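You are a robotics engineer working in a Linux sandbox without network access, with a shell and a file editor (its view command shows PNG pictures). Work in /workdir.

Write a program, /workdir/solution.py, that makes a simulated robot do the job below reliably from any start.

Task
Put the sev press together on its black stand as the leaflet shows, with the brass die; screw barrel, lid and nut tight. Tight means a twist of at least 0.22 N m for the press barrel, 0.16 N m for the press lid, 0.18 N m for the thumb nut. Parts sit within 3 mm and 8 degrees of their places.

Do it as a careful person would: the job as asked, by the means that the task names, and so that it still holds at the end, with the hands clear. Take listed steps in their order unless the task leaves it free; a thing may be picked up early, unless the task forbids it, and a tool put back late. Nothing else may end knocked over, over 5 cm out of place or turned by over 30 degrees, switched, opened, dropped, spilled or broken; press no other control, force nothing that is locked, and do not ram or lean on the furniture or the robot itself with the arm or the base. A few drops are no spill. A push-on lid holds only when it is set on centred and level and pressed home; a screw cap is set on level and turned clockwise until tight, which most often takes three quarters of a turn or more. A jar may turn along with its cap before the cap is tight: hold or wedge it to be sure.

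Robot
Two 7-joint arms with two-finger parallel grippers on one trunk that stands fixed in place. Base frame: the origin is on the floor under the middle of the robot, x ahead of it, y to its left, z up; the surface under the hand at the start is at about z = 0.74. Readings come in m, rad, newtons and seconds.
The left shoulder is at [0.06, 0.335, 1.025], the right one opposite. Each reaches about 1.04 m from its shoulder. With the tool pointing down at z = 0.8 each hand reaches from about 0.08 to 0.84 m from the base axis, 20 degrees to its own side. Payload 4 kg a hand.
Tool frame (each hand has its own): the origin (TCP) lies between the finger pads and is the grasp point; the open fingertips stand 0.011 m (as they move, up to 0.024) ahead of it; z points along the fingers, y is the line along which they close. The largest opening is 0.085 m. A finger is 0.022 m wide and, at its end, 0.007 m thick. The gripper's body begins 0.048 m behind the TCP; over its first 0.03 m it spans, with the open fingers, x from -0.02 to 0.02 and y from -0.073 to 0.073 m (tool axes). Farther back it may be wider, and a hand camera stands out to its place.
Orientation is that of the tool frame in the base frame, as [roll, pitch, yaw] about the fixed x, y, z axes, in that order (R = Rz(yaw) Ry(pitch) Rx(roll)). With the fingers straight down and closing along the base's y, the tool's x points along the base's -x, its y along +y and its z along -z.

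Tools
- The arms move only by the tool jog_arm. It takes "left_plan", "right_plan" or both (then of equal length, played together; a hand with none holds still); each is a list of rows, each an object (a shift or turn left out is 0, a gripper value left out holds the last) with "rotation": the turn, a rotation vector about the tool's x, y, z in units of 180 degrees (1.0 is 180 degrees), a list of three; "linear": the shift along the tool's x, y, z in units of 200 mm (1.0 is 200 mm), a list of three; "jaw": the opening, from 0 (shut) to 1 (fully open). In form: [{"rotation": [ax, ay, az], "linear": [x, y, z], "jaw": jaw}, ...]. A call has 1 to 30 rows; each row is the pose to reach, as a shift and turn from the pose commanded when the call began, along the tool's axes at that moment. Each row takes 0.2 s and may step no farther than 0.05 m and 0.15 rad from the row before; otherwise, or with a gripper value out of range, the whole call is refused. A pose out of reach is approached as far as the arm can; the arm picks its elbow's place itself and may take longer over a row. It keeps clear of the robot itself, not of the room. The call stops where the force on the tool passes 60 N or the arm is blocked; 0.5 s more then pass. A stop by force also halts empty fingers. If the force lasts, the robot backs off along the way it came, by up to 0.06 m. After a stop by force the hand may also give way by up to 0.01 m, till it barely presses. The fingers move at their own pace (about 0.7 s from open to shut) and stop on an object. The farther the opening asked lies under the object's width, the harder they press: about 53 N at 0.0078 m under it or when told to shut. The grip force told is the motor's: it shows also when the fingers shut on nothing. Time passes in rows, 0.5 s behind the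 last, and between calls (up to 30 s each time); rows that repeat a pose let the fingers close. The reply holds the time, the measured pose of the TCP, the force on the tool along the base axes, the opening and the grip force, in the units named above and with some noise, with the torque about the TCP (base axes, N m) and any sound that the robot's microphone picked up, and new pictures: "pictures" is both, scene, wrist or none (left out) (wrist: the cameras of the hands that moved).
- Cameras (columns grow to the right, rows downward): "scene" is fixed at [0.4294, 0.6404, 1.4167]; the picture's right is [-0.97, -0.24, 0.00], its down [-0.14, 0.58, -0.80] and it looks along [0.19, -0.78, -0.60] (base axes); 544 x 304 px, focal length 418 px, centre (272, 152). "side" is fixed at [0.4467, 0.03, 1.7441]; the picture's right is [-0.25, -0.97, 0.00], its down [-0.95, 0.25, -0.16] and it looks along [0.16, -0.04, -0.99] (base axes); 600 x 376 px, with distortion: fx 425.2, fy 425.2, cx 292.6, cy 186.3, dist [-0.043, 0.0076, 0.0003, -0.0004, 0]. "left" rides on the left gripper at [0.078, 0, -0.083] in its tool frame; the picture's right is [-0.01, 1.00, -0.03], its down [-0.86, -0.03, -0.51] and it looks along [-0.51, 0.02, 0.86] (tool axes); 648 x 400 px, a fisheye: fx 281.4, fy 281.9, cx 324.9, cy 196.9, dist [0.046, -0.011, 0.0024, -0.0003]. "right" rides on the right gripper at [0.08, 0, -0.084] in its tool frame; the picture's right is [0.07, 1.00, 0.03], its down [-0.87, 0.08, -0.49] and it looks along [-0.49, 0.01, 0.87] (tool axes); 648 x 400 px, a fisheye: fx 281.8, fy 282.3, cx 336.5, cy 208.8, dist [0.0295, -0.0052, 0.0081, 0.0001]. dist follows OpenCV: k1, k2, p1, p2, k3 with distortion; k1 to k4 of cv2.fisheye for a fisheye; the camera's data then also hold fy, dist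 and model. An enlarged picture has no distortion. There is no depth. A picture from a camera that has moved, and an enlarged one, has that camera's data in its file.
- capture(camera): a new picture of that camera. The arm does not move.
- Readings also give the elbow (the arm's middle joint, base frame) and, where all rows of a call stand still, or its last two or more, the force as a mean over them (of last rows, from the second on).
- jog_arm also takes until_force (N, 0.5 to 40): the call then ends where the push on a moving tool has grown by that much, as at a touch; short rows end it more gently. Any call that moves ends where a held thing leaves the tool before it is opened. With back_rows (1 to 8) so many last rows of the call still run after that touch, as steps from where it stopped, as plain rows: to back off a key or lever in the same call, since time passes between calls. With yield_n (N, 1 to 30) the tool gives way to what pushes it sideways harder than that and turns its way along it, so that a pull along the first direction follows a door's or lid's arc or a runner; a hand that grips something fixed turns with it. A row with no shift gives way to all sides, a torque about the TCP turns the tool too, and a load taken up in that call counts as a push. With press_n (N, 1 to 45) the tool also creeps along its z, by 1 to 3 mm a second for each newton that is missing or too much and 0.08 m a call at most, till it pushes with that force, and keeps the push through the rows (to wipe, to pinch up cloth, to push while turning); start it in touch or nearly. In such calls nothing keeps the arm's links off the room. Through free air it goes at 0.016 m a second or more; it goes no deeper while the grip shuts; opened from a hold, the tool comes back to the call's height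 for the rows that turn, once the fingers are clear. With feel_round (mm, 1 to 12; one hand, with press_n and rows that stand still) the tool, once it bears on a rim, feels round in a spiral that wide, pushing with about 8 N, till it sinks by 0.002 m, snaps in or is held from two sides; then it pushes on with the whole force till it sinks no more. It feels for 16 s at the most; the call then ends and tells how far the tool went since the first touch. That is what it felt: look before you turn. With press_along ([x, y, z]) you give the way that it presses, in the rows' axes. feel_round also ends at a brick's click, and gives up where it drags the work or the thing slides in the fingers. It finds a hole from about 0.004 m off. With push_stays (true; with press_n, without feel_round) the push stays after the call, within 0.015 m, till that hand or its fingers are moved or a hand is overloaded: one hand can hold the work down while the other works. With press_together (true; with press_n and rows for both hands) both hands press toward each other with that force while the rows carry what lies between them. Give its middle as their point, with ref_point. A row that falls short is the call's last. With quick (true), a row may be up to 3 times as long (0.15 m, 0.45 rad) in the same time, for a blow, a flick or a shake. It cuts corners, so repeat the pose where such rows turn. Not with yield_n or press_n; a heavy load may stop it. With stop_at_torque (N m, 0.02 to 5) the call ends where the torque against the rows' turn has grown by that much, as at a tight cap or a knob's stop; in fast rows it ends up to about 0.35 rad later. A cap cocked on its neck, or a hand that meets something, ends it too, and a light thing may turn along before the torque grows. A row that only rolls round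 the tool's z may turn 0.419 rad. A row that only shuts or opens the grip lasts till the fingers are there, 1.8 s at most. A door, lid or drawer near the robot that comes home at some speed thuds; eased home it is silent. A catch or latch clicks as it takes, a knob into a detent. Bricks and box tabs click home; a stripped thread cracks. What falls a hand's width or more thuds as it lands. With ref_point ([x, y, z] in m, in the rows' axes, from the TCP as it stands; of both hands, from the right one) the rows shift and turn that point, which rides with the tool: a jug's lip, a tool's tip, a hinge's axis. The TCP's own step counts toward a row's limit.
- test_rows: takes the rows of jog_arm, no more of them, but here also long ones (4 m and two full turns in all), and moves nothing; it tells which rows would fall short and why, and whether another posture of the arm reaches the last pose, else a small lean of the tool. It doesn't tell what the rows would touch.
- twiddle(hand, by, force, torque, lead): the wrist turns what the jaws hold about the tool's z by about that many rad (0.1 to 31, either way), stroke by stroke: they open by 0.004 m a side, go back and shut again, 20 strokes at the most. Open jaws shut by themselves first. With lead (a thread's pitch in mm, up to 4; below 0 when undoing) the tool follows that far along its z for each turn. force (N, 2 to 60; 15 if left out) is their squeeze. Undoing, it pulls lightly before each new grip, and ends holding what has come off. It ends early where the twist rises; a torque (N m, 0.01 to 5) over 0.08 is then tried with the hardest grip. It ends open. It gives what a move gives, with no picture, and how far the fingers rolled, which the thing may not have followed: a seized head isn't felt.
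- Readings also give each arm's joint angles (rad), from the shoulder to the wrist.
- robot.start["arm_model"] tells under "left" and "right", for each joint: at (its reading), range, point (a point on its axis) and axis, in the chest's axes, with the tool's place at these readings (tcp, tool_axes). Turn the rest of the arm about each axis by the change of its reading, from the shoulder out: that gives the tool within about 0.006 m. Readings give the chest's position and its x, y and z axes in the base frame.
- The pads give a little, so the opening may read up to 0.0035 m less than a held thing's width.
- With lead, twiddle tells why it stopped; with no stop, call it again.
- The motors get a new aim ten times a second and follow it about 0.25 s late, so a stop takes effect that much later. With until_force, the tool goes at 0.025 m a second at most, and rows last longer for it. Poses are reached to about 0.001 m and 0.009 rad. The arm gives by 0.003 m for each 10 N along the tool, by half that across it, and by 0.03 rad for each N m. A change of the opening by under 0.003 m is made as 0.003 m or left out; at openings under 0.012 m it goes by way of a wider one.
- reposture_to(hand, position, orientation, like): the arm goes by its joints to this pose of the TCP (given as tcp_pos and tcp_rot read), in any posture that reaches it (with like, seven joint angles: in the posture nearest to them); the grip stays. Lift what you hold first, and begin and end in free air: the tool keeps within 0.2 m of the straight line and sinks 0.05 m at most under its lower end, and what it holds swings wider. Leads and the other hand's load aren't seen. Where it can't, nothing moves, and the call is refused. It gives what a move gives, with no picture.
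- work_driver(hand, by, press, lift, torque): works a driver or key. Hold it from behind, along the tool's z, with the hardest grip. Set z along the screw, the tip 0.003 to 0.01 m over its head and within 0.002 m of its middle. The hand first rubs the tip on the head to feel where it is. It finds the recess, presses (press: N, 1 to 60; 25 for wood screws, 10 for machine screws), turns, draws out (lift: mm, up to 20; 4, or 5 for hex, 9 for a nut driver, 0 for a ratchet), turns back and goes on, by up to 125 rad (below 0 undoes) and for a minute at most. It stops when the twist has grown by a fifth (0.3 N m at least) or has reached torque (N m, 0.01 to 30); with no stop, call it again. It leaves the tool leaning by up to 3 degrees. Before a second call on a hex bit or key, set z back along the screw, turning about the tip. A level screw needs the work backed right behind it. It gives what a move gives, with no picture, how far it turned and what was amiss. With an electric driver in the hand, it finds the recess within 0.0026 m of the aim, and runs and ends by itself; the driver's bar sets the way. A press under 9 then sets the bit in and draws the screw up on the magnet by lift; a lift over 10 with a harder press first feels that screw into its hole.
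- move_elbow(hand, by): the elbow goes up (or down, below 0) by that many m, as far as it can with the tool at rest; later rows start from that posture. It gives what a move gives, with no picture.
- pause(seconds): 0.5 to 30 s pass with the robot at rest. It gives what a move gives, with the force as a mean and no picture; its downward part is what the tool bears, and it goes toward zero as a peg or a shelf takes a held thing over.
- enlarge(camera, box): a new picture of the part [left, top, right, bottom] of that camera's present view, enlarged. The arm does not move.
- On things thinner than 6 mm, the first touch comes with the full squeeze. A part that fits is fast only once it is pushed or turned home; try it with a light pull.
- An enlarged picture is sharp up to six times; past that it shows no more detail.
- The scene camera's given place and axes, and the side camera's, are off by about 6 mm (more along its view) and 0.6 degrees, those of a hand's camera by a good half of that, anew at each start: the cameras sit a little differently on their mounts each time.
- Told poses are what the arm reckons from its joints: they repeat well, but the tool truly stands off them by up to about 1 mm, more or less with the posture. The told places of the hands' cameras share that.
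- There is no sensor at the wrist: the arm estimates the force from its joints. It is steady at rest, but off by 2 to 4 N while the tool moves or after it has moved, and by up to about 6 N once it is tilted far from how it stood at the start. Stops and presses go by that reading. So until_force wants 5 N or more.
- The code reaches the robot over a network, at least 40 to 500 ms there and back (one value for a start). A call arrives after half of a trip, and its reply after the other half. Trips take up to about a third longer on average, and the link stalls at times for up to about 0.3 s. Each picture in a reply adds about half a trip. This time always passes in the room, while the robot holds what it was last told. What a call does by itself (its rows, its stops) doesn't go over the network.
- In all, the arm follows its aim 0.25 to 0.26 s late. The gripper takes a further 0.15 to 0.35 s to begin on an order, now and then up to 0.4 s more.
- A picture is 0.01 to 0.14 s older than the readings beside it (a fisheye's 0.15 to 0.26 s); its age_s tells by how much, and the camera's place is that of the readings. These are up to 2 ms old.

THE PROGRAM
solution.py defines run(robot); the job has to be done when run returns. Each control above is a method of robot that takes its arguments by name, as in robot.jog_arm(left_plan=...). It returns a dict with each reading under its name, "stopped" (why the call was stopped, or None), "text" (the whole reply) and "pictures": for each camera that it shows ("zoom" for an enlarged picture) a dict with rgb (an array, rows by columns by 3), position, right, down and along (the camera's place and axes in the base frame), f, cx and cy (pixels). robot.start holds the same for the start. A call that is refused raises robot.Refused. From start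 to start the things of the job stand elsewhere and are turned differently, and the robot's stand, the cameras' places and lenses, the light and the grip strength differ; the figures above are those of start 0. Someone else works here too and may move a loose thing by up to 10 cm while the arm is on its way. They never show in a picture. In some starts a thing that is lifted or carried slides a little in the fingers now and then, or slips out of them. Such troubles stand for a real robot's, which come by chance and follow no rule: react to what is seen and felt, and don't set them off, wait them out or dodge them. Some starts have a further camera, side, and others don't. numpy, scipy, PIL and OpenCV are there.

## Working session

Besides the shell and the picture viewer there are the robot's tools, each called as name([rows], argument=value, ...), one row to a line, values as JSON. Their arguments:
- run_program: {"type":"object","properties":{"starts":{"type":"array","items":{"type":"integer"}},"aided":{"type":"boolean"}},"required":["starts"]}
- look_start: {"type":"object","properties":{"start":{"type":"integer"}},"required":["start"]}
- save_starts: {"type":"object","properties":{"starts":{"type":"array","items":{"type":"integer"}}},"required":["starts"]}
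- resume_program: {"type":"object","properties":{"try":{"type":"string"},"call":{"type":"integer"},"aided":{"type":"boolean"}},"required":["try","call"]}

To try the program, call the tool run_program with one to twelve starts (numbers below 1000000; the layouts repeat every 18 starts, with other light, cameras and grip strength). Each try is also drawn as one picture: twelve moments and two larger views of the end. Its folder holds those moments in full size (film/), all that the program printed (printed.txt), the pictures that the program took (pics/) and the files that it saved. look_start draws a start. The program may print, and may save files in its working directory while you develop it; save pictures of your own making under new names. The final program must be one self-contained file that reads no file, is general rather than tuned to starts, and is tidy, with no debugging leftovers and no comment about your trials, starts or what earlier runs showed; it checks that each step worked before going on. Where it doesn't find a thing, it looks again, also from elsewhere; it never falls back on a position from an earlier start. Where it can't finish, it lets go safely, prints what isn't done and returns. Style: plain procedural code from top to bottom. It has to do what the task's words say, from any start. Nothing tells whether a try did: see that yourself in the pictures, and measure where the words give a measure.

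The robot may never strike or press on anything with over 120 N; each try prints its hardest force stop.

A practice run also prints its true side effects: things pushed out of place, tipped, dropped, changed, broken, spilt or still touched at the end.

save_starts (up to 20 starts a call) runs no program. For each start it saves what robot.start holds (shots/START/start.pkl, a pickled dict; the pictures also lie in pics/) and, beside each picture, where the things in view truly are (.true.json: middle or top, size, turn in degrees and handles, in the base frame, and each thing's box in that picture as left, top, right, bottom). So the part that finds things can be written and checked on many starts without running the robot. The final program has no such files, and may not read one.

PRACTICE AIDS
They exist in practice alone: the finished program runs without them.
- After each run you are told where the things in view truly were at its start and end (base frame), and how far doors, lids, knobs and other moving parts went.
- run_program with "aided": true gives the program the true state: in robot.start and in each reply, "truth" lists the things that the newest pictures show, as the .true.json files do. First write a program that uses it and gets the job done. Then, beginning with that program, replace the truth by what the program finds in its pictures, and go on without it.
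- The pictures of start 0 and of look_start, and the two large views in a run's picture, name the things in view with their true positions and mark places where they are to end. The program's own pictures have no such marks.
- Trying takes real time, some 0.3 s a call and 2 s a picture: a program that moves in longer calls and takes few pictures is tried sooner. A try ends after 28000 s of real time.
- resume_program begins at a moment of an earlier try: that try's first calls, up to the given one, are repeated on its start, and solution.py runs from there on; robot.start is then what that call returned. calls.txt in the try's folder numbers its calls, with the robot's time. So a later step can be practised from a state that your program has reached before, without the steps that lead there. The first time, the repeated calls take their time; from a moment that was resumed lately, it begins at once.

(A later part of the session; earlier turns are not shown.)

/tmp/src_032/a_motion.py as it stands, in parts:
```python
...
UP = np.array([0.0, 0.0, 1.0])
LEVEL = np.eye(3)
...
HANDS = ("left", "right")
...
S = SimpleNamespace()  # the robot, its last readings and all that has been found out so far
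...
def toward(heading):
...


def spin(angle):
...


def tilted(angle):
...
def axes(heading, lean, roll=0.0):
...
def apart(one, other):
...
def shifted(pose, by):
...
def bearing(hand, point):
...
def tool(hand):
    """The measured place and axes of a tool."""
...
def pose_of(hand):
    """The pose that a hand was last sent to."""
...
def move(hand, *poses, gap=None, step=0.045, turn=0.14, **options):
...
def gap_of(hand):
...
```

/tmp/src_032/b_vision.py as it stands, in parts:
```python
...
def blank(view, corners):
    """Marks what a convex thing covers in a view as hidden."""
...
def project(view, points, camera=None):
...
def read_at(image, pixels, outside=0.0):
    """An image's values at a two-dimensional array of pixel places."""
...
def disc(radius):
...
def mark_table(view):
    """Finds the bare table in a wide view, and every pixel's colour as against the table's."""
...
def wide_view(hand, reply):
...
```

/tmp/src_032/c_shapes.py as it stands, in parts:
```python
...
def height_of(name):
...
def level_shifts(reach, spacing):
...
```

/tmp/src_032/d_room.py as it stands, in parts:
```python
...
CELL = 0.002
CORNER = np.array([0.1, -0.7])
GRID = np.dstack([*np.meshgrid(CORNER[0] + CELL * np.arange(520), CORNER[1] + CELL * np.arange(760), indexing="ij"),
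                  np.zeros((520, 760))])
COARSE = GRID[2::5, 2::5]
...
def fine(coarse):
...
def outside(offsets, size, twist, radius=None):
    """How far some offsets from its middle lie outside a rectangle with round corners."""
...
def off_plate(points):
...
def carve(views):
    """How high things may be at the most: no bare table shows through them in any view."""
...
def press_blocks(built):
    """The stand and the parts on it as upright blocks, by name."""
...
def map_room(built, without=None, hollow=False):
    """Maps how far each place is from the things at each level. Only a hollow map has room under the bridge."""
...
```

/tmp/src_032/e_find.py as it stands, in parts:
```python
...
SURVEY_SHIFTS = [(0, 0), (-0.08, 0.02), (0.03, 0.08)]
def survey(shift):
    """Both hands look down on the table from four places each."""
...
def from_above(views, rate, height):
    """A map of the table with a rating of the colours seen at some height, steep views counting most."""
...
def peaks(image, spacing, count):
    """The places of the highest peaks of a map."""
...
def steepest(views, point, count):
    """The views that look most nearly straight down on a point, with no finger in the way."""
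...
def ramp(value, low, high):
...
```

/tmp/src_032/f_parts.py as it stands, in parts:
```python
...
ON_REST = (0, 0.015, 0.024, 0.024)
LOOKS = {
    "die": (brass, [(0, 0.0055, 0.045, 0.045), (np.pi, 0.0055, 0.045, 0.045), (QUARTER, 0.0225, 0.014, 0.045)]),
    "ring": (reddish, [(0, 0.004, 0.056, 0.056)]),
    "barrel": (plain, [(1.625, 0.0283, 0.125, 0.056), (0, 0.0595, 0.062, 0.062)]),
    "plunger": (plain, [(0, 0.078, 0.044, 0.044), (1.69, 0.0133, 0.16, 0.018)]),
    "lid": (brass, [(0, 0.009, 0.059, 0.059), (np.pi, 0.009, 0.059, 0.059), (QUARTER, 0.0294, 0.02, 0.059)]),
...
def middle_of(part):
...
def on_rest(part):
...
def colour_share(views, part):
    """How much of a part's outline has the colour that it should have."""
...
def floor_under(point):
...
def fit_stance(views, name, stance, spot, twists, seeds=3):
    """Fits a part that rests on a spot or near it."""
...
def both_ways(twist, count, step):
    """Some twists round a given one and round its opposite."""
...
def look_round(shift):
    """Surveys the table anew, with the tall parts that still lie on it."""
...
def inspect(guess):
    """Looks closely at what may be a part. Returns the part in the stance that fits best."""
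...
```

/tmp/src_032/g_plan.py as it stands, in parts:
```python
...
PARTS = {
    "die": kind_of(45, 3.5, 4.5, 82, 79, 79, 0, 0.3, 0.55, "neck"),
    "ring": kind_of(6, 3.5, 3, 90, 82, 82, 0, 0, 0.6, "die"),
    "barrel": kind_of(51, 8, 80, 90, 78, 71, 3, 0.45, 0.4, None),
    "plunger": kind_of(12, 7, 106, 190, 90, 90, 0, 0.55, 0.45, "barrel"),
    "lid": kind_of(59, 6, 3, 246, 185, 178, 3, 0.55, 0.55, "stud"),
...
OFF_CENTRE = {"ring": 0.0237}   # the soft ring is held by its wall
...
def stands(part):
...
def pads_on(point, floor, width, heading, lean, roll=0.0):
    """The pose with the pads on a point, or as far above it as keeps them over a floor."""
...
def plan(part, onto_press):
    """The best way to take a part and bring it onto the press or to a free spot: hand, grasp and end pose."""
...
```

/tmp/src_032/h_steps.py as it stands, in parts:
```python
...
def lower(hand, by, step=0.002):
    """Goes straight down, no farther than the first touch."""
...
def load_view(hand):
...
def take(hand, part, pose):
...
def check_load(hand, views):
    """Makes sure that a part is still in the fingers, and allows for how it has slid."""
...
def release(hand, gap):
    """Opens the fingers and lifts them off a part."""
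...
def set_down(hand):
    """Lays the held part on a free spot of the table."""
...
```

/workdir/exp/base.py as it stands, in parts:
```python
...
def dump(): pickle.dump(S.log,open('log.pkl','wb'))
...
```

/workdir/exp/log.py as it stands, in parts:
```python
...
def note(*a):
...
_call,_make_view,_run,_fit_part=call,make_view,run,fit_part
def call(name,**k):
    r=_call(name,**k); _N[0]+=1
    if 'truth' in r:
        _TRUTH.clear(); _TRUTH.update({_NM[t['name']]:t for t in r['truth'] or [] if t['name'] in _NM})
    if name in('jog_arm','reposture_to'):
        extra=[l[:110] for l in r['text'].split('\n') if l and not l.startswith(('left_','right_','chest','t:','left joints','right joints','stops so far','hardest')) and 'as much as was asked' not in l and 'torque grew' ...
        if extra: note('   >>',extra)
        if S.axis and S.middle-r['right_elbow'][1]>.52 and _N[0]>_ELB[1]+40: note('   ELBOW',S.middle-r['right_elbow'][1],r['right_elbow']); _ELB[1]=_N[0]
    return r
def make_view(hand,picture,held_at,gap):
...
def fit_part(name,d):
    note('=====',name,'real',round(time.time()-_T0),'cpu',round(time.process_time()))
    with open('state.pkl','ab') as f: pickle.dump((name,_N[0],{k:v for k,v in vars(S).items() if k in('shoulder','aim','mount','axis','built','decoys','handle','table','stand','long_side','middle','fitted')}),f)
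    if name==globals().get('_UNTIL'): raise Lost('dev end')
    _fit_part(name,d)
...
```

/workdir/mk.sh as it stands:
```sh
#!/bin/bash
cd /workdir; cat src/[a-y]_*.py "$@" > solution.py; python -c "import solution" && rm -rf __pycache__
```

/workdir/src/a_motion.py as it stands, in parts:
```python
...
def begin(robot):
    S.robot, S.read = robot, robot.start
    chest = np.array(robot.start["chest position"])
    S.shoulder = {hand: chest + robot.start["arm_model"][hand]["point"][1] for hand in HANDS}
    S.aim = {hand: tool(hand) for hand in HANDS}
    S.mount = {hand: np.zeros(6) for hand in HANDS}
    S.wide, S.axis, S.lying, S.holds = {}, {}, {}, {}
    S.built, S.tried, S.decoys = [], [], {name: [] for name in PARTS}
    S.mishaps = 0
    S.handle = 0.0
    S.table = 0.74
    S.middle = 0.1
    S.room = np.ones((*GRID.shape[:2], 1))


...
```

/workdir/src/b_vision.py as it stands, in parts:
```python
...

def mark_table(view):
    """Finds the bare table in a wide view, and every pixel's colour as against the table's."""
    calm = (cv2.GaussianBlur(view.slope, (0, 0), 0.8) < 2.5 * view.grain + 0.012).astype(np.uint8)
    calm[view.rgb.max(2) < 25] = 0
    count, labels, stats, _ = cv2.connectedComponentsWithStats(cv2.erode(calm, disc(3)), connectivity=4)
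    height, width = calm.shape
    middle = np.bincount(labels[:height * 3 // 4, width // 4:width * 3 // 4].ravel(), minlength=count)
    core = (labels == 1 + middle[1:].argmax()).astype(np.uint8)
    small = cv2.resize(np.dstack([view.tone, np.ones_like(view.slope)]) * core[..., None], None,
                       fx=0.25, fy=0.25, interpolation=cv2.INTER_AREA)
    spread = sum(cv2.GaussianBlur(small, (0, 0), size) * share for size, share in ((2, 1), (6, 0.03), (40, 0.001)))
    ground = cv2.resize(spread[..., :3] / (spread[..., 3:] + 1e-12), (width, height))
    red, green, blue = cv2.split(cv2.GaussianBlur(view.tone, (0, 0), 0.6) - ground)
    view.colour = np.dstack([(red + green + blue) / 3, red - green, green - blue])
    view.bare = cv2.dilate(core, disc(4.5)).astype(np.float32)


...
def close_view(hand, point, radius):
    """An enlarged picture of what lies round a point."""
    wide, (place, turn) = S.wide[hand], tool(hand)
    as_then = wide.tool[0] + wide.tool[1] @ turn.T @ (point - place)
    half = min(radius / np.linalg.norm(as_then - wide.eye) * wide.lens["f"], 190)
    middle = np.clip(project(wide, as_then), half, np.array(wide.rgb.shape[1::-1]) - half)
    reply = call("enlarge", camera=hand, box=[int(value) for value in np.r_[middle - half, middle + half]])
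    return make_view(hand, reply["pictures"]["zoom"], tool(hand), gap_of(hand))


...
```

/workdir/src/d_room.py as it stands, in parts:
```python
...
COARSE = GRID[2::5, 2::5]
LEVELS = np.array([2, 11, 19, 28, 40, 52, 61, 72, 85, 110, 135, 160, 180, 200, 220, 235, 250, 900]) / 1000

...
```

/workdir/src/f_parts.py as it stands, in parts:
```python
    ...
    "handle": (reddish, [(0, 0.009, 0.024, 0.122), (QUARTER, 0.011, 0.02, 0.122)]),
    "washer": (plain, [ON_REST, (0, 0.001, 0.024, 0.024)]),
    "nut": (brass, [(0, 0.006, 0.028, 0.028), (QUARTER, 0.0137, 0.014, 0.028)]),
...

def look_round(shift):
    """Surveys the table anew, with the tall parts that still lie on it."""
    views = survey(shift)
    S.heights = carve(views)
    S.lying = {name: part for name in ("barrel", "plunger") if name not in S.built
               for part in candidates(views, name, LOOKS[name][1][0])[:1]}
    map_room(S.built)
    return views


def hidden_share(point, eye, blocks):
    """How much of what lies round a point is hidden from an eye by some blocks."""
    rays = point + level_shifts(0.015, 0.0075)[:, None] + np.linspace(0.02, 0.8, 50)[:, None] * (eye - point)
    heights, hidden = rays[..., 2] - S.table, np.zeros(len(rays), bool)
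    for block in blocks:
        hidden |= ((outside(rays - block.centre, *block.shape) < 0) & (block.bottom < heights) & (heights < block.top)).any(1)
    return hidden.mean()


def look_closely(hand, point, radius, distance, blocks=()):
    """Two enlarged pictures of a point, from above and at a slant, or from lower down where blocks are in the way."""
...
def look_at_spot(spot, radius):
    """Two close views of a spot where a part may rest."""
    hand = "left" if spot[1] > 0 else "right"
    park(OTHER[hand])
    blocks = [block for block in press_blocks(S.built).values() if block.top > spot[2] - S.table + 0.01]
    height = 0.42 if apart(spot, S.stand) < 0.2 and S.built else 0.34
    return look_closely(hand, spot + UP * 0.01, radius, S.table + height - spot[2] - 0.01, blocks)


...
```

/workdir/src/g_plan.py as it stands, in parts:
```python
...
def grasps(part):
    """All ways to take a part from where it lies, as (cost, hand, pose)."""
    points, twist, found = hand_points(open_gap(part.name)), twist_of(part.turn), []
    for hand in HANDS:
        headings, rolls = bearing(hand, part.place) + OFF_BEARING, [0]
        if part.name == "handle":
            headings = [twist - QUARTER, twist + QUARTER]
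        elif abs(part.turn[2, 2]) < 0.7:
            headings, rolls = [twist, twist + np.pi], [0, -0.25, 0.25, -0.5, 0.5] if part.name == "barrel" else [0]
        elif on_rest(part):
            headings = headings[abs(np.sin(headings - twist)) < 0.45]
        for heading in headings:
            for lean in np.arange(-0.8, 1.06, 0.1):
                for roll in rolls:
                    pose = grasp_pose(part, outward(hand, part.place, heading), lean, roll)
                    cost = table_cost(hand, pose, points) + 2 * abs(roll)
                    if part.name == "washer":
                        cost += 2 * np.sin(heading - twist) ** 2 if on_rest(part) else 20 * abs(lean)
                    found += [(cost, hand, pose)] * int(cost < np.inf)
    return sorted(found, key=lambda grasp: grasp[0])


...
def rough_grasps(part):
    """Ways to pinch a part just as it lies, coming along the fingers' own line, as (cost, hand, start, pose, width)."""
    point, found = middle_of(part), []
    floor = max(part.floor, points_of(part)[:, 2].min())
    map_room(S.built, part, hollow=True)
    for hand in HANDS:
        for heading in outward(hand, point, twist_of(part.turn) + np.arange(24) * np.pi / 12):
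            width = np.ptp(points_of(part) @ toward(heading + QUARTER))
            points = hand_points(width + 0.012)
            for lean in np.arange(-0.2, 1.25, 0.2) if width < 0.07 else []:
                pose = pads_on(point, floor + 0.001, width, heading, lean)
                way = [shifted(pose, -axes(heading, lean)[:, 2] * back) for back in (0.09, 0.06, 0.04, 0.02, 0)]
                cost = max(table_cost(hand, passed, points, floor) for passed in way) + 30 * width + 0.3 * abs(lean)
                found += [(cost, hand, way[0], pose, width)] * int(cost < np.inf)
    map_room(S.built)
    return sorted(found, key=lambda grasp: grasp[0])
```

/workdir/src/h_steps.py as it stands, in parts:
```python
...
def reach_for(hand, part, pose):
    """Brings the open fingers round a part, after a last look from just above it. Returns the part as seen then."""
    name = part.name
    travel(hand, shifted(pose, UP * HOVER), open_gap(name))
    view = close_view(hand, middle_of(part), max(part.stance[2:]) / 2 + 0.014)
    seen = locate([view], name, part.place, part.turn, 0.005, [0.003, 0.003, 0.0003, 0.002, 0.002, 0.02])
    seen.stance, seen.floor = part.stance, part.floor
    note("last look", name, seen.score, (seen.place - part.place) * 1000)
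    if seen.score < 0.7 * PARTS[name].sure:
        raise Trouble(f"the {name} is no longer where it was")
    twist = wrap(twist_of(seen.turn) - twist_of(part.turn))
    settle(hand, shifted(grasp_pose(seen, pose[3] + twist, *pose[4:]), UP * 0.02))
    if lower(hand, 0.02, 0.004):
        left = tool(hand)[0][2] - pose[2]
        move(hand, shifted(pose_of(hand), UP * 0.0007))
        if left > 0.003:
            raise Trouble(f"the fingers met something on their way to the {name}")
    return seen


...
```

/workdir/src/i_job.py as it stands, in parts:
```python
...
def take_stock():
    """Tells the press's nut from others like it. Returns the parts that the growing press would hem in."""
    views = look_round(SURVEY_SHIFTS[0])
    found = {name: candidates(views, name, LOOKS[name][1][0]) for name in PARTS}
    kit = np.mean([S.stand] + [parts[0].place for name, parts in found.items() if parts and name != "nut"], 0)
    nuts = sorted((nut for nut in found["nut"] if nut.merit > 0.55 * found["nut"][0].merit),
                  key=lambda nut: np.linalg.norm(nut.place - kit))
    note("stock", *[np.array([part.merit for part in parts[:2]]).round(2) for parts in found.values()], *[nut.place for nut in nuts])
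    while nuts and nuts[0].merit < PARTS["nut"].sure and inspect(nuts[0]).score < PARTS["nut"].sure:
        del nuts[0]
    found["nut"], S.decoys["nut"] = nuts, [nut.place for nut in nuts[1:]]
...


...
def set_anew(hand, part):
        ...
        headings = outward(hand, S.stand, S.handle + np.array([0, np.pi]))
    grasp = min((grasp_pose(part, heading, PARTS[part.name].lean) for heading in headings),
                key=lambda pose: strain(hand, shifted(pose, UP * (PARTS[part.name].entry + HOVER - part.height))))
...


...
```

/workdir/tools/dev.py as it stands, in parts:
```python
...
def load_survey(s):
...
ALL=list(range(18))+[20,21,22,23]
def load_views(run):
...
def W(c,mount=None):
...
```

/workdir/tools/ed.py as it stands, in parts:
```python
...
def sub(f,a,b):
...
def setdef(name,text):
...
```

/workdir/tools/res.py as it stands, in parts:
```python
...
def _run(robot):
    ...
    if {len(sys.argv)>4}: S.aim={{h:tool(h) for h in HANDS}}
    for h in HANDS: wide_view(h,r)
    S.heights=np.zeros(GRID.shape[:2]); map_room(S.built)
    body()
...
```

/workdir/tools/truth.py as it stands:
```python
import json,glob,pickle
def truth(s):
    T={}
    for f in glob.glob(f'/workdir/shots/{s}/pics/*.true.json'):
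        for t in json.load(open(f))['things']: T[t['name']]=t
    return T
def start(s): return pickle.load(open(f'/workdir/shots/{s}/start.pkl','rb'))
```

```bash
cd /workdir && cat > /tmp/e5.py <<'EOF'
exec(open('/workdir/tools/ed.py').read())
sub('/workdir/exp/log.py','''    r=_call(name,**k); _N[0]+=1
''','''    b={h:S.read[h+'_joint angles'] for h in HANDS}
    r=_call(name,**k); _N[0]+=1
    if name in('jog_arm','move_elbow','test_rows'):
        with open('moves.pkl','ab') as f: pickle.dump((_N[0],name,k,b,dict(S.aim),{x:r[x] for x in r if x not in('pictures','truth','arm_model')}),f)
''')
setdef('grasp_pose','''
def by_corners(pose):
    """Shifts a pose so that the pads' lowest corners come to what was under their middles."""
    ahead = 0.011 * np.cos(pose[4]) * np.clip(pose[4] / 0.15, -1, 1) - 0.012 * np.sin(pose[4])
    return shifted(pose, 0.8 * ahead * toward(pose[3]))


def is_thin(part):
    return part.name == "washer" and not on_rest(part)


def grasp_pose(part, *angles):
    kind = PARTS[part.name]
    if is_thin(part):
        return by_corners(pads_on(part.place, part.floor, kind.width, *angles))
    if stands(part):
        point = part.place + part.turn[:, 2] * kind.corner - axes(*angles)[:, 1] * OFF_CENTRE.get(part.name, 0)
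        return pads_on(point, point[2], kind.width, *angles)
    point = part.place + part.turn[:, 2] * max(kind.corner, height_of(part.name) / 2)
    return pads_on(point, middle_of(part)[2] - part.stance[1] + 0.002, kind.width, *angles)
''')
sub('h','''    if lower(hand, 0.02, 0.004):
        left = tool(hand)[0][2] - pose[2]
        move(hand, shifted(pose_of(hand), UP * 0.0007))
        if left > 0.003:
''','''    if lower(hand, 0.028, 0.001) if is_thin(part) else lower(hand, 0.02, 0.004):
        left = tool(hand)[0][2] - pose[2]
        note("  touched", left, S.read[hand + "_ft_force"])
        move(hand, shifted(pose_of(hand), UP * (0.0002 if is_thin(part) else 0.0007)))
        if left > 0.004:
''')
sub('g','20 * abs(lean)','3 * abs(lean)')
EOF
python /tmp/e5.py
cat > /tmp/b1.py <<'EOF'
def body():
    views=look_round(SURVEY_SHIFTS[0])
    g=SimpleNamespace(name='washer',place=np.array([0.6803,-0.0709,S.table]),turn=LEVEL,floor=S.table,stance=LOOKS['washer'][1][1])
    for k,lean in enumerate([None,0,0.1,0.2,0.4,0.7,1.0]):
        part=inspect(g)
        if lean is None:
            hand,pose,end=plan(part,True)
        else:
            pose=grasp_pose(part,bearing(hand,part.place),lean); map_room(S.built,part)
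        try:
            take(hand,part,pose)
            note('F',S.read[hand+'_ft_force'])
            move(hand,shifted(pose_of(hand),UP*.04))
            check_load(hand,[load_view(hand)])
            if lean is None:
                set_down(hand); g.place=np.r_[pose_of(hand)[:2],S.table]
                g.place[:2]+=axes(*pose_of(hand)[3:])[:2,2]*.022
            else:
                lower(hand,.04); release(hand,.034); g=part
        except Trouble as t:
            note('TROUBLE',t); S.holds.clear(); release(hand,.04); g=part
EOF
python tools/res.py 032_start2 washer /tmp/b1.py 707; python tools/show.py 032_start2 2 640 260 261 262 267
```

```text
state at call 678
```

View /tmp/o.png

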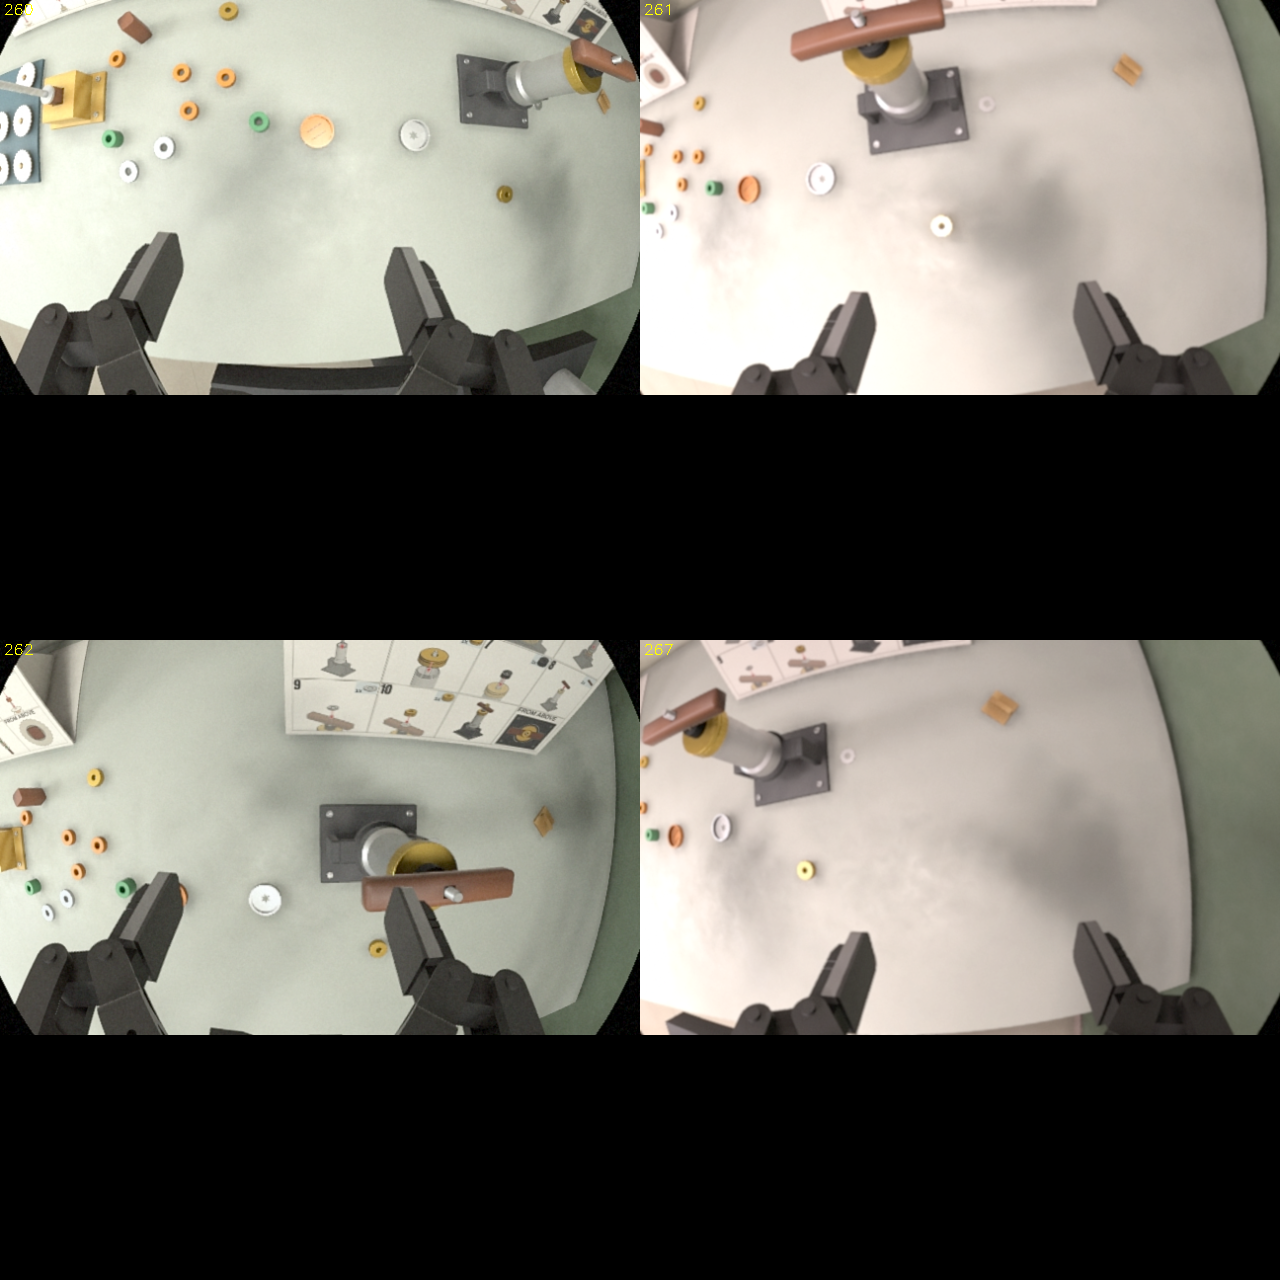

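resume_program(try="032_start2", call=707, aided=true)

```text
start 2: the program ran to its end; ended at 1548 s after 124 calls; force stops 0; side effects: none; picture: runs/033_start2/film.png
truly, at the start (base frame, m): fine sev die middle [0.74, -0.181, 0.737], turned 146.0 degrees; sealing ring middle [0.698, 0.182, 0.736], turned -151.0 degrees; press plunger middle [0.551, -0.311, 0.81], turned 2.0 degrees; rubber buffer middle [0.434, -0.136, 0.739], turned 80.0 degrees; press handle middle [0.665, -0.124, 0.741], turned 107.0 degrees; steel washer middle [0.735, -0.295, 0.747], turned -39.0 degrees; press barrel middle [0.799, 0.268, 0.76], turned -5.0 degrees; press lid middle [0.591, -0.117, 0.741], turned -108.0 degrees; thumb nut middle [0.517, -0.001, 0.738], turned 20.0 degrees; washer rest middle [0.735, -0.295, 0.739], turned -39.0 degrees; star die middle [0.59, 0.172, 0.737], turned -111.0 degrees; ribbon die middle [0.582, 0.311, 0.737], turned -53.0 degrees; wide spacer middle [0.588, 0.388, 0.744], turned -94.0 degrees
truly, at the end (base frame, m): fine sev die middle [0.678, 0.03, 0.816], turned 176.0 degrees; sealing ring middle [0.678, 0.03, 0.818], turned -116.0 degrees; press plunger middle [0.679, 0.03, 0.9], turned 88.0 degrees; rubber buffer middle [0.678, 0.03, 0.934], turned -162.0 degrees; press handle middle [0.679, 0.03, 0.956], turned 95.0 degrees; steel washer middle [0.476, -0.131, 0.733], turned 101.0 degrees; press barrel middle [0.678, 0.031, 0.862], turned -95.0 degrees; press lid middle [0.678, 0.031, 0.918], turned 109.0 degrees; thumb nut middle [0.517, -0.001, 0.738], turned 20.0 degrees; star die middle [0.59, 0.172, 0.737], turned -111.0 degrees; washer rest middle [0.735, -0.295, 0.739], turned -39.0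 degrees; sev press leaflet middle [0.93, -0.046, 0.864], turned -86.0 degrees; ribbon die middle [0.582, 0.311, 0.737], turned -53.0 degrees; wide spacer middle [0.588, 0.388, 0.744], turned -94.0 degrees; narrow spacer middle [0.601, 0.49, 0.738], turned -92.0 degrees; narrow spacer middle [0.649, 0.441, 0.738], turned -117.0 degrees
```

```bash
cd /workdir && grep -v "straighten\|change\|settle\|mid " runs/033_start2/log.txt | cut -c1-130
```

```text
c708 v0 t1354    true washer [0.68, -0.071, 0.733] 0 51
c717 v11 t1374 inspect washer [0.5511 0.9124] 0 [0.6806 -0.071 0.7327] 0
c717 v11 t1374 plan washer True right 3.424 [0.6787 -0.0724 0.7579 0.6013 0.5 0] [0.6762 0.0293 1.035 0.5327 0.5002 0] 0.0084
c721 v12 t1380 last look washer 0.8229 [-1.54 0.81 -0.03]
c726 v12 t1390   touched -0.0002 [-1.1, -0.5, -1.3]
c729 v13 t1392    true washer [0.679, -0.069, 0.733] 0 50
c729 v13 t1392   first 0.8573 [-1.25 -0.11 2.31] 0.0031 0.0232 19.8
c729 v13 t1392 F [-1.0, -0.3, 2.5]
c731 v14 t1393    true washer [0.68, -0.07, 0.772] 0 50
c731 v14 t1393 load washer 0.818 0.8042 0.0232 20.5
c732 v14 t1393 set down washer [0.48 -0.13 0.78 1.65 0.49 0]
c741 v15 t1408    true washer [0.477, -0.132, 0.733] 0 110
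c743 v16 t1411 inspect washer [0.5388 0.8872] 0 [0.4763 -0.1325 0.7337] 0
c745 v17 t1415 last look washer 0.7821 [0.67 1.26 -0.09]
c750 v17 t1425   touched -0.0005 [-1.4, -1.8, -0.4]
c752 v17 t1427 TROUBLE the fingers did not close on the washer
c756 v18 t1432    true washer [0.476, -0.132, 0.733] 0 109
c758 v19 t1435 inspect washer [0.5446 0.9026] 0 [0.4768 -0.1317 0.7325] 0
c760 v20 t1439 last look washer 0.7797 [-0.9634 -0.0675 0.0753]
c763 v20 t1447   touched -0.0004 [-1.4, 0.0, 0.6]
c766 v21 t1449    true washer [0.476, -0.131, 0.733] 0 109
c766 v21 t1449   first 0.7613 [-1.33 -0.29 2.13] 0.0025 0.0199 0.8
c766 v21 t1449 F [-0.3, 0.6, 4.2]
c768 v22 t1450 load washer 0.0685 0.1851 0.0196 0.1
c768 v22 t1450 TROUBLE the washer does not show in the fingers
c774 v24 t1457 inspect washer [0.5447 0.8983] 0 [0.4768 -0.1315 0.7324] 0
c776 v25 t1462 last look washer 0.7935 [-0.481 0.1853 -0.0057]
c781 v25 t1471   touched -0.0004 [-1.6, 0.7, 2.1]
c784 v26 t1474    true washer [0.476, -0.131, 0.733] 0 101
c784 v26 t1474   first 0.7025 [-3.14 -0.16 2.74] -0.0008 0.0228 16.6
c784 v26 t1474 F [-2.7, 0.4, 3.1]
c786 v27 t1475    true washer [0.476, -0.132, 0.735] 6 101
c786 v27 t1475 load washer 0.7968 0.7236 0.0211 1.5
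c787 v27 t1476    >> ['stopped in row 1 (right hand): the held thing left the tool; the commanded pose is now the measured one']
c787 v27 t1476 TROUBLE a part has slipped out of the fingers
c791 v28 t1480    true washer [0.476, -0.132, 0.733] 0 101
c793 v29 t1483 inspect washer [0.5268 0.8997] 0 [0.4757 -0.1323 0.7333] -0
c795 v30 t1487 last look washer 0.7755 [0.5607 0.8659 -0.0178]
c797 v30 t1494   touched -0.0003 [-0.6, -1.0, 0.4]
c800 v31 t1496    true washer [0.476, -0.131, 0.733] 0 101
c800 v31 t1496   first 0.7987 [-1.66 -0.18 1.98] 0.0007 0.0232 16.6
c800 v31 t1496 F [0.6, 0.9, 3.6]
c802 v32 t1497    true washer [0.476, -0.132, 0.772] 0 101
c802 v32 t1497 load washer 0.7734 0.8007 0.0232 16.9
c807 v33 t1507    true washer [0.476, -0.131, 0.733] 0 101
c809 v34 t1509 inspect washer [0.5037 0.8895] 0 [0.4766 -0.1318 0.7333] -0
c811 v35 t1513 last look washer 0.9121 [-1.25 0.5 0.09]
c813 v35 t1520   touched -0.0003 [-1.2, -0.6, 2.0]
c816 v36 t1522   first 0.9453 [-2.79 -0.23 3.3] -0.0002 0.0232 22
c816 v36 t1522 F [-0.5, -1.8, 2.5]
c818 v37 t1523    true washer [0.476, -0.131, 0.773] 0 101
c818 v37 t1523 load washer 0.897 0.8768 0.0232 21.2
c823 v38 t1534    true washer [0.476, -0.131, 0.733] 0 101
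c825 v39 t1537 inspect washer [0.5136 0.8904] 0 [0.4768 -0.131 0.7335] -0
c827 v39 t1544    >> ['right hand out of reach, approached as far as the arm can: row 6 (row 6: joint 4 at its end (1 is at the sh
c827 v39 t1544 SHORT [44.51 20.95 9.05] 0.0036
c828 v39 t1545    >> ['right hand out of reach, approached as far as the arm can: row 1 (row 1: joint 4 at its end (1 is at the sh
c829 v40 t1545 last look washer 0.2505 [-0.6342 0.5689 -0.0013]
c829 v40 t1545 TROUBLE the washer is no longer where it was
c831 v40 t1548 end real 1205 cpu 12
```

```bash
cd /workdir && cat > /tmp/t17.py <<'EOF'
exec(open('/workdir/tools/dev.py').read())
for s in ALL:
    vs=load_survey(s); T=truth(s)
    if 'steel washer' not in T: continue
    C=np.array(T['steel washer']['centre']); out=[]
    for v in vs:
        P=C+np.array([toward(a)*.008 for a in np.arange(0,6.28,.4)])
        px=project(v,P[None])
        if read_at(v.clear,px).min()<1: continue
        c=read_at(v.colour,px)[0]; out.append('%+.2f'%np.median(c[:,0]))
    print(s,'grain %.3f %.3f'%(vs[0].grain,vs[1].grain),*out)
EOF
python /tmp/t17.py
```

```text
0 grain 0.007 0.012 -0.02 +0.32 +0.26 +0.10
1 grain 0.011 0.007 -0.15 +0.62 +0.16 -0.06 +0.12 +0.40
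2 grain 0.007 0.005 -0.48 -0.40 -0.33 -0.33 +0.13 -0.47
3 grain 0.004 0.005 +0.02 +0.25 +0.17 +0.16 +0.18 +0.01
4 grain 0.005 0.008 -0.28 -0.02 -0.33 +0.66 +0.00 +0.50 -0.09 -0.04
5 grain 0.008 0.010 -0.19 -0.19 -0.08 -0.22 -0.06
6 grain 0.009 0.011 -0.27 -0.33 +0.04 -0.19 +0.15 -0.27
7 grain 0.009 0.006 -0.58 -0.44 -0.50 -0.31 -0.54 -0.10 -0.53 -0.01
8 grain 0.006 0.006 -0.36 -0.01 -0.22 +0.19 -0.25 +0.43 -0.34 +0.16
9 grain 0.007 0.006 -0.50 -0.40 -0.50 -0.24 -0.36 -0.14
10 grain 0.005 0.006 -0.12 -0.03 -0.20 +0.02 -0.32 -0.13
11 grain 0.007 0.005 -0.23 -0.02 +0.18 -0.06 -0.16
12 grain 0.009 0.011 -0.33 -0.15 +0.12 +0.09
13 grain 0.006 0.007 -0.52 +0.00 +0.13 -0.21 +0.31
14 grain 0.006 0.010 -0.15 +0.41 +0.10 -0.06 +0.35 +0.33
15 grain 0.006 0.006 -0.29 -0.10 -0.39 -0.01 -0.28 +0.33 -0.18 -0.02
16 grain 0.007 0.006 -0.15 +0.33 +0.31 +0.33 +0.28 +0.41 +0.39
17 grain 0.007 0.005 -0.48 +0.16 -0.42 +0.47 +0.45 -0.26 +0.14
20 grain 0.005 0.008 -0.41 -0.37 -0.40 -0.34 -0.39 +0.07 -0.44 -0.14
21 grain 0.008 0.008 +0.18 +0.14 +0.48 +0.37 +0.35 +0.22 +0.18 +0.05
22 grain 0.007 0.008 -0.36 +0.27 -0.38 +0.61 -0.04 -0.13 +0.45
23 grain 0.005 0.006 +0.01 +0.10 +0.25 +0.45 +0.07 +0.50 +0.12 +0.17
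```

```bash
cd /workdir && cat > /tmp/e6.py <<'EOF'
exec(open('/workdir/tools/ed.py').read())
setdef('candidates','''
def rims(views, radius, height):
    """A map of how well a circle shows at some height, in the two views that show it best."""
    x, y = PATCH[..., 0], PATCH[..., 1]
    band = abs(np.hypot(x, y) - radius) < 0.6 * CELL
    circle, maps = band / band.sum() * np.exp(2j * np.arctan2(y, x)), []
    for view in views:
        pixels = fine(project(view, COARSE + UP * (S.table + height)))
        along_x, along_y = np.gradient(read_at(view.colour, pixels)[..., 0])
        edges = (along_x + 1j * along_y) ** 2
        edges *= read_at(view.clear, pixels) / (abs(edges) + (4 * view.grain) ** 2)
        maps.append(cv2.dilate(cv2.filter2D(edges.real, -1, circle.real) + cv2.filter2D(edges.imag, -1, circle.imag), None))
    return np.sort(maps, 0)[-2:].mean(0)


def blobs(seen, size, twist):
    """A map of how well a patch of some size stands out from what is round it."""
    off = outside(PATCH, size, twist)
    body, surround = off < 0, abs(off - 0.007) < 0.004
    return cv2.filter2D(seen, -1, body / body.sum() - surround / surround.sum())


def candidates(views, name, stance):
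    """Things that may be this part in this stance."""
    colour, (_, height, *size) = LOOKS[name][0], stance
    taken = (S.heights > 0).astype(np.uint8)
    large = cv2.morphologyEx(taken * (off_plate(GRID) > 0), cv2.MORPH_OPEN, np.ones((85, 85)))
    twists = np.arange(0, np.pi, 0.1) if size[0] != size[1] else [0]
    if name == "washer":   # bare steel may be just as grey as the table
        ratings = [rims(views, size[0] / 2, height)]
    else:
        seen = from_above(views, colour, height if height < 0.07 else 0.01) * (taken > large)
        ratings = [blobs(seen, size, twist) for twist in twists]
    found = []
    count = (4 if len(twists) > 1 else 7) * (2 if colour is plain else 1)
    handy = outside(GRID - [S.stand[0] - 0.06, S.stand[1], 0], (0.72, 1.0), 0, 0.1) < 0
    for spot in peaks(np.max(ratings, 0) * (handy > cv2.dilate(large, disc(6))), 0.025, count):
        row, column = np.round((spot[:2] - CORNER) / CELL).astype(int)
        twist = twists[np.argmax([rating[row, column] for rating in ratings])]
        near = steepest(views, spot, 4)
        if near and all(apart(spot, decoy) > 0.012 for decoy in S.decoys[name]):
            part = fit_stance(near, name, stance, floor_under(spot), both_ways(twist, 5, 0.07))
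            part.merit = part.score * ramp(colour_share(near, part), 0.4, 0.9)
            part.rating = np.max(ratings, 0)[row, column]
            found += [part] * int(part.merit > 0.08)
    return sorted(found, key=lambda part: -part.merit)
''')
sub('d','''LEVELS = np''','''PATCH = GRID[:101, :101] - GRID[50, 50]
LEVELS = np''')
sub('f','''        for block in blocks:
            offsets = level_shifts(0.07, 0.002)
            patch = block.centre + offsets[outside(offsets, *block.shape) < 0.0015]
            blank(views[-1], np.vstack([patch + UP * max(block.bottom, 0.025), patch + UP * block.top]))
    return views
''','''    return blank_blocks(views, blocks)
''')
sub('f','''def look_round(shift):''','''def blocks_over(floor):
    return [block for block in press_blocks(S.built).values() if block.top > floor - S.table + 0.01]


def blank_blocks(views, blocks):
    for block in blocks:
        patch = block.centre + PATCH[outside(PATCH, *block.shape) < 0.0015]
        for view in views:
            blank(view, np.vstack([patch + UP * max(block.bottom, 0.025), patch + UP * block.top]))
    return views


def look_round(shift):''')
sub('f','''    views = survey(shift)
    S.heights''','''    views = blank_blocks(survey(shift), blocks_over(S.table))
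    S.heights''')
sub('f','''    blocks = [block for block in press_blocks(S.built).values() if block.top > spot[2] - S.table + 0.01]
''','')
sub('f','''spot[2] - 0.01, blocks)''','''spot[2] - 0.01, blocks_over(spot[2]))''')
EOF
python /tmp/e6.py
cat >> tools/dev.py <<'EOF'
S.decoys={n:[] for n in PARTS}; S.tried=[]; S.holds={}; S.lying={}; S.built=[]
def load_state(run):
    out=[]
    with open(f'/workdir/runs/{run}/state.pkl','rb') as f:
        while True:
            try: out.append(pickle.load(f))
            except EOFError: return out
def surveys(run):
    L=load_views(run); ST=load_state(run); i=0
    while i<len(L):
        if 'survey' in L[i]['tag'] and 'find' in L[i]['tag']:
            st=[s for s in ST if s[1]<=L[i]['call']] or ST[:1]
            tr=next((c['truth'] for c in L[i:i+9] if c['truth']),{})
            yield i,st[-1],L[i:i+8],tr
            i+=8
        else: i+=1
def use_survey(st,cs):
    vars(S).update(st[2]); S.decoys={n:[] for n in PARTS}; S.built=cs[0]['built']
    vs=[W(c) for c in cs]
    for v in vs: mark_table(v)
    blank_blocks(vs,blocks_over(S.table)); S.heights=carve(vs); return vs
EOF
cat > /tmp/t18.py <<'EOF'
exec(open('/workdir/tools/dev.py').read())
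def show(c,C): return ' '.join('%s%.2f/%.2f/%.2f'%('*' if C is not None and apart(middle_of(p),C)<.01 else '',p.merit,p.score,p.rating) for p in c[:4])
for i,st,cs,tr in surveys('032_start2'):
    if st[0]!='washer': continue
    vs=use_survey(st,cs); C=tr.get('washer',{}).get('centre')
    print(i,C,*[show(candidates(vs,'washer',s),C) for s in LOOKS['washer'][1]],sep=' | ')
S.built=[]
for s in ALL[:18]:
    vs=load_survey(s); T=truth(s); S.stand=np.r_[S.stand[:2],S.table]; blank_blocks(vs,blocks_over(S.table))
    print(s,show(candidates(vs,'washer',ON_REST),T['steel washer']['centre']))
EOF
python /tmp/t18.py
```

```text
246 | [0.735, -0.295, 0.747] | *0.78/0.81/0.89 *0.77/0.81/0.89 *0.77/0.81/0.89 *0.77/0.81/0.89 | *0.31/0.54/0.88 *0.30/0.54/0.88 *0.29/0.55/0.88
260 | [0.68, -0.071, 0.733] | *0.49/0.49/0.95 *0.48/0.48/0.95 | *0.89/0.89/0.95 *0.89/0.89/0.95 *0.89/0.89/0.95 *0.89/0.89/0.95
276 | [0.68, -0.071, 0.733] | *0.61/0.62/0.96 *0.58/0.60/0.96 | *0.87/0.87/0.97 *0.87/0.87/0.97 *0.87/0.87/0.97 *0.87/0.87/0.97
292 | [0.68, -0.071, 0.733] | *0.60/0.60/0.97 *0.59/0.59/0.97 *0.58/0.58/0.97 | *0.88/0.88/0.96 *0.88/0.88/0.96 *0.88/0.88/0.96 *0.88/0.88/0.96
326 | [0.68, -0.071, 0.733] | *0.39/0.45/0.95 *0.39/0.45/0.95 *0.28/0.38/0.95 | *0.73/0.73/0.96 *0.73/0.73/0.96 *0.73/0.73/0.96 *0.72/0.72/0.96
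343 | [0.682, -0.07, 0.733] | *0.55/0.55/0.96 *0.49/0.52/0.96 *0.46/0.49/0.96 0.14/0.30/0.78 | *0.88/0.88/0.97 *0.88/0.88/0.97 *0.88/0.88/0.97 *0.88/0.88/0.97
357 | [0.682, -0.07, 0.733] | *0.55/0.55/0.96 *0.55/0.55/0.96 *0.55/0.55/0.96 | *0.90/0.90/0.96 *0.90/0.90/0.96 *0.90/0.90/0.96 *0.90/0.90/0.96
367 | [0.682, -0.07, 0.733] | *0.60/0.60/0.96 *0.60/0.60/0.96 *0.59/0.59/0.96 | *0.89/0.89/0.97 *0.89/0.89/0.97 *0.89/0.89/0.97 *0.89/0.89/0.97
386 | [0.682, -0.07, 0.733] | *0.48/0.49/0.88 *0.48/0.49/0.88 *0.44/0.47/0.88 0.15/0.31/0.78 | *0.90/0.90/0.96 *0.89/0.89/0.96 *0.89/0.89/0.96 *0.89/0.89/0.96
0 *0.79/0.79/0.90 *0.79/0.79/0.90
1 *0.86/0.86/0.97 *0.86/0.86/0.97 *0.86/0.86/0.97 *0.85/0.85/0.97
2 *0.34/0.52/0.80 *0.34/0.52/0.80 *0.31/0.54/0.80
3 *0.61/0.61/0.93 *0.61/0.61/0.93 *0.61/0.61/0.93 *0.61/0.61/0.93
4 *0.73/0.73/0.93 *0.71/0.71/0.93 *0.70/0.70/0.93 *0.70/0.70/0.93
5 *0.70/0.70/0.90 *0.70/0.70/0.90 *0.70/0.70/0.90 *0.70/0.70/0.90
6 *0.55/0.55/0.89 *0.55/0.55/0.89 *0.55/0.55/0.89 *0.55/0.55/0.89
7 
8 *0.92/0.92/0.95 *0.92/0.92/0.95 *0.92/0.92/0.95 *0.92/0.92/0.95
9 
10 *0.66/0.68/0.94 *0.66/0.69/0.94 *0.66/0.69/0.94
11 *0.83/0.83/0.91 *0.82/0.82/0.91 *0.78/0.78/0.91 *0.77/0.77/0.91
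12 *0.74/0.74/0.90 *0.74/0.74/0.90
13 *0.85/0.85/0.94 *0.85/0.85/0.94 *0.85/0.85/0.94 *0.85/0.85/0.94
14 *0.90/0.90/0.97 *0.90/0.90/0.97 *0.90/0.90/0.97 *0.90/0.90/0.97
15 *0.80/0.80/0.91 *0.80/0.80/0.91 *0.80/0.80/0.91 *0.80/0.80/0.91
16 *0.94/0.94/0.96 *0.94/0.94/0.96 *0.94/0.94/0.96 *0.94/0.94/0.96
17 *0.90/0.90/0.97 *0.90/0.90/0.97 *0.90/0.90/0.97 *0.90/0.90/0.97
```

```bash
cd /workdir && cat > /tmp/e7.py <<'EOF'
exec(open('/workdir/tools/ed.py').read())
sub('f','''    return np.sort(maps, 0)[-2:].mean(0)''','''    return cv2.GaussianBlur(np.sort(maps, 0)[-2:].mean(0), (0, 0), 0.7)''')
setdef('plain','''
def grey(view):
    light, red, yellow = cv2.split(view.colour)
    return ramp(light, -0.8, -0.5) * ramp(np.hypot(red, yellow), 0.2, 0.1)


def plain(view):
    return grey(view) * ramp(view.colour[..., 0], -0.6, -0.3) * (1 - view.bare)
''')
sub('f','"washer": (plain,','"washer": (grey,')
sub('f','(2 if colour is plain else 1)','(2 if colour in (plain, grey) else 1)')
sub('f','''            part.rating = np.max(ratings, 0)[row, column]
''','')
sub('b','''    red, green, blue = cv2.split(cv2.GaussianBlur(view.tone, (0, 0), 0.6) - ground)
    view.colour = np.dstack([(red + green + blue) / 3, red - green, green - blue])
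    view.bare = cv2.dilate(core, disc(4.5)).astype(np.float32)
''','''    S.table_tone[view.hand] = np.median(view.tone[core > 0], 0)
    view.colour, view.bare = colour_against(view, ground), cv2.dilate(core, disc(4.5)).astype(np.float32)
''')
sub('b','''def mark_table(view):''','''def colour_against(view, ground):
    """How much lighter, redder and yellower than some ground each pixel is."""
    red, green, blue = cv2.split(cv2.GaussianBlur(view.tone, (0, 0), 0.6) - ground)
    return np.dstack([(red + green + blue) / 3, red - green, green - blue])


def mark_table(view):''')
sub('b','''    return make_view(hand, reply["pictures"]["zoom"], tool(hand), gap_of(hand))''','''    view = make_view(hand, reply["pictures"]["zoom"], tool(hand), gap_of(hand))
    view.colour, view.bare = colour_against(view, S.table_tone[hand]), 0
    return view''')
sub('a','S.wide, S.axis, S.lying, S.holds = {}, {}, {}, {}','S.wide, S.table_tone, S.axis, S.lying, S.holds = {}, {}, {}, {}, {}')
sub('/workdir/exp/log.py',"'decoys'","'decoys','table_tone'")
sub('/workdir/tools/res.py',"    for h in HANDS: wide_view(h,r)\n","    S.table_tone={{}}\n    for h in HANDS: mark_table(wide_view(h,r))\n")
EOF
python /tmp/e7.py; echo "S.table_tone={}" >> tools/dev.py
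cat > /tmp/t19.py <<'EOF'
exec(open('/workdir/tools/dev.py').read())
import re,collections
R=collections.defaultdict(list)
for run in sys.argv[1:]:
    L=load_views(run); ST=load_state(run); vars(S).update(ST[0][2])
    for c in L[28:30]: mark_table(W(c))
    log=open(f'/workdir/runs/{run}/log.txt').read().split('\n'); seen=set()
    for k,l in enumerate(log):
        m=re.match(r'c\d+ v(\d+) t\d+ inspect (\w+) \[(.*?)\] (\S+) \[(.*?)\] (\S+)',l)
        if not m: continue
        i,name=int(m[1]),m[2]; mid=np.array(m[5].split(),float)
        key=name,*np.round(mid/.02)
        if key in seen: continue
        seen.add(key); vs=[W(L[i-1]),W(L[i])]; S.built=L[i]['built']; S.handle=[s for s in ST if s[1]<=L[i]['call']][-1][2]['handle'] if S.built else 0
        for v in vs: v.colour,v.bare=colour_against(v,S.table_tone[v.hand]),0
        t=L[i]['truth'].get(name) or L[i-1]['truth'].get(name); true=bool(t and np.linalg.norm(t['centre']-mid)<.015)
        st=min(LOOKS[name][1],key=lambda s:abs(s[0]-float(m[4]))+abs(s[1]+S.table-mid[2]))
        floor=min([S.table+x for x in (0,.008,.071,.196,.233)],key=lambda f:abs(f+st[1]-mid[2]))
        blank_blocks(vs,blocks_over(floor)); look_at_spot=lambda *a:vs
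        turn=spin(float(m[6]))@tilted(st[0])
        p=inspect(SimpleNamespace(name=name,place=mid-turn[:,2]*height_of(name)/2,turn=turn,stance=st,floor=floor))
        R[name,true].append('%.2f/%.2f%s'%(p.score,colour_share(vs,p),'' if p.stance in LOOKS[name][1] else 'L%.1f'%p.stance[0])+('' if true or p.score<.4 else '@%s:%d'%(run[9:],i)))
for k in sorted(R): print(*k,*sorted(R[k]))
EOF
python /tmp/t19.py $(ls runs | grep ^032)
```

```text
barrel True 0.59/0.97 0.60/0.51 0.63/0.76 0.65/0.85 0.69/0.59 0.78/0.86 0.80/0.73
buffer False 0.54/0.65L1.4@2:200
buffer True 0.63/1.00 0.77/0.92 0.86/0.99 0.87/0.91 0.88/1.00 0.89/1.00 0.90/1.00 0.90/1.00 0.93/1.00
die True 0.85/0.85 0.87/0.89 0.88/0.90 0.89/0.77 0.90/0.90 0.90/0.93 0.91/0.96
handle True 0.90/0.89 0.92/0.92 0.93/0.97 0.94/0.93 0.96/0.93 0.96/0.99
lid True 0.88/0.84 0.90/0.70 0.91/0.91 0.92/0.73 0.92/0.91 0.95/0.86 0.96/0.61 0.96/0.84
nut False 0.00/0.00L1.0 0.31/0.02 0.33/0.00L1.2 0.36/0.00L1.4 0.37/0.92L1.2 0.41/0.05L1.4@5:286 0.44/0.01@5:282 0.47/0.03@5:352 0.49/0.01@5:459 0.52/0.01@5:445 0.56/0.00L1.2@5:463 0.74/0.72@5:394
nut True 0.44/0.34L1.4 0.48/0.77L0.1 0.67/0.92 0.75/0.92 0.77/0.98 0.78/0.86 0.79/0.74 0.79/0.84 0.79/0.87 0.81/0.98 0.82/0.66 0.83/0.92
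plunger False 0.26/0.92L2.2
plunger True 0.61/0.55 0.66/0.85 0.70/0.90 0.70/0.92 0.71/0.66 0.73/0.62 0.77/0.87 0.79/0.78
ring True 0.82/0.88 0.91/1.00 0.93/0.99 0.93/1.00 0.94/1.00 0.97/1.00
washer False 0.30/0.45L1.0 0.42/0.50L1.4@2:321 0.43/0.83L1.4@2:354 0.50/0.26L1.2@2:325 0.53/0.81L1.4@2:269 0.54/0.62L1.2@2:395 0.56/0.59L1.2@2:305 0.62/0.44L1.4@2:313 0.74/0.16L1.4@2:366 0.80/0.10L1.4@2:399 0.84/0.08L1.4@2:309 0.84/0.10L1.4@2:275
washer True 0.91/0.98 0.93/0.79 0.94/0.47 0.95/0.86 0.95/0.87 0.97/0.53 0.97/0.60
```

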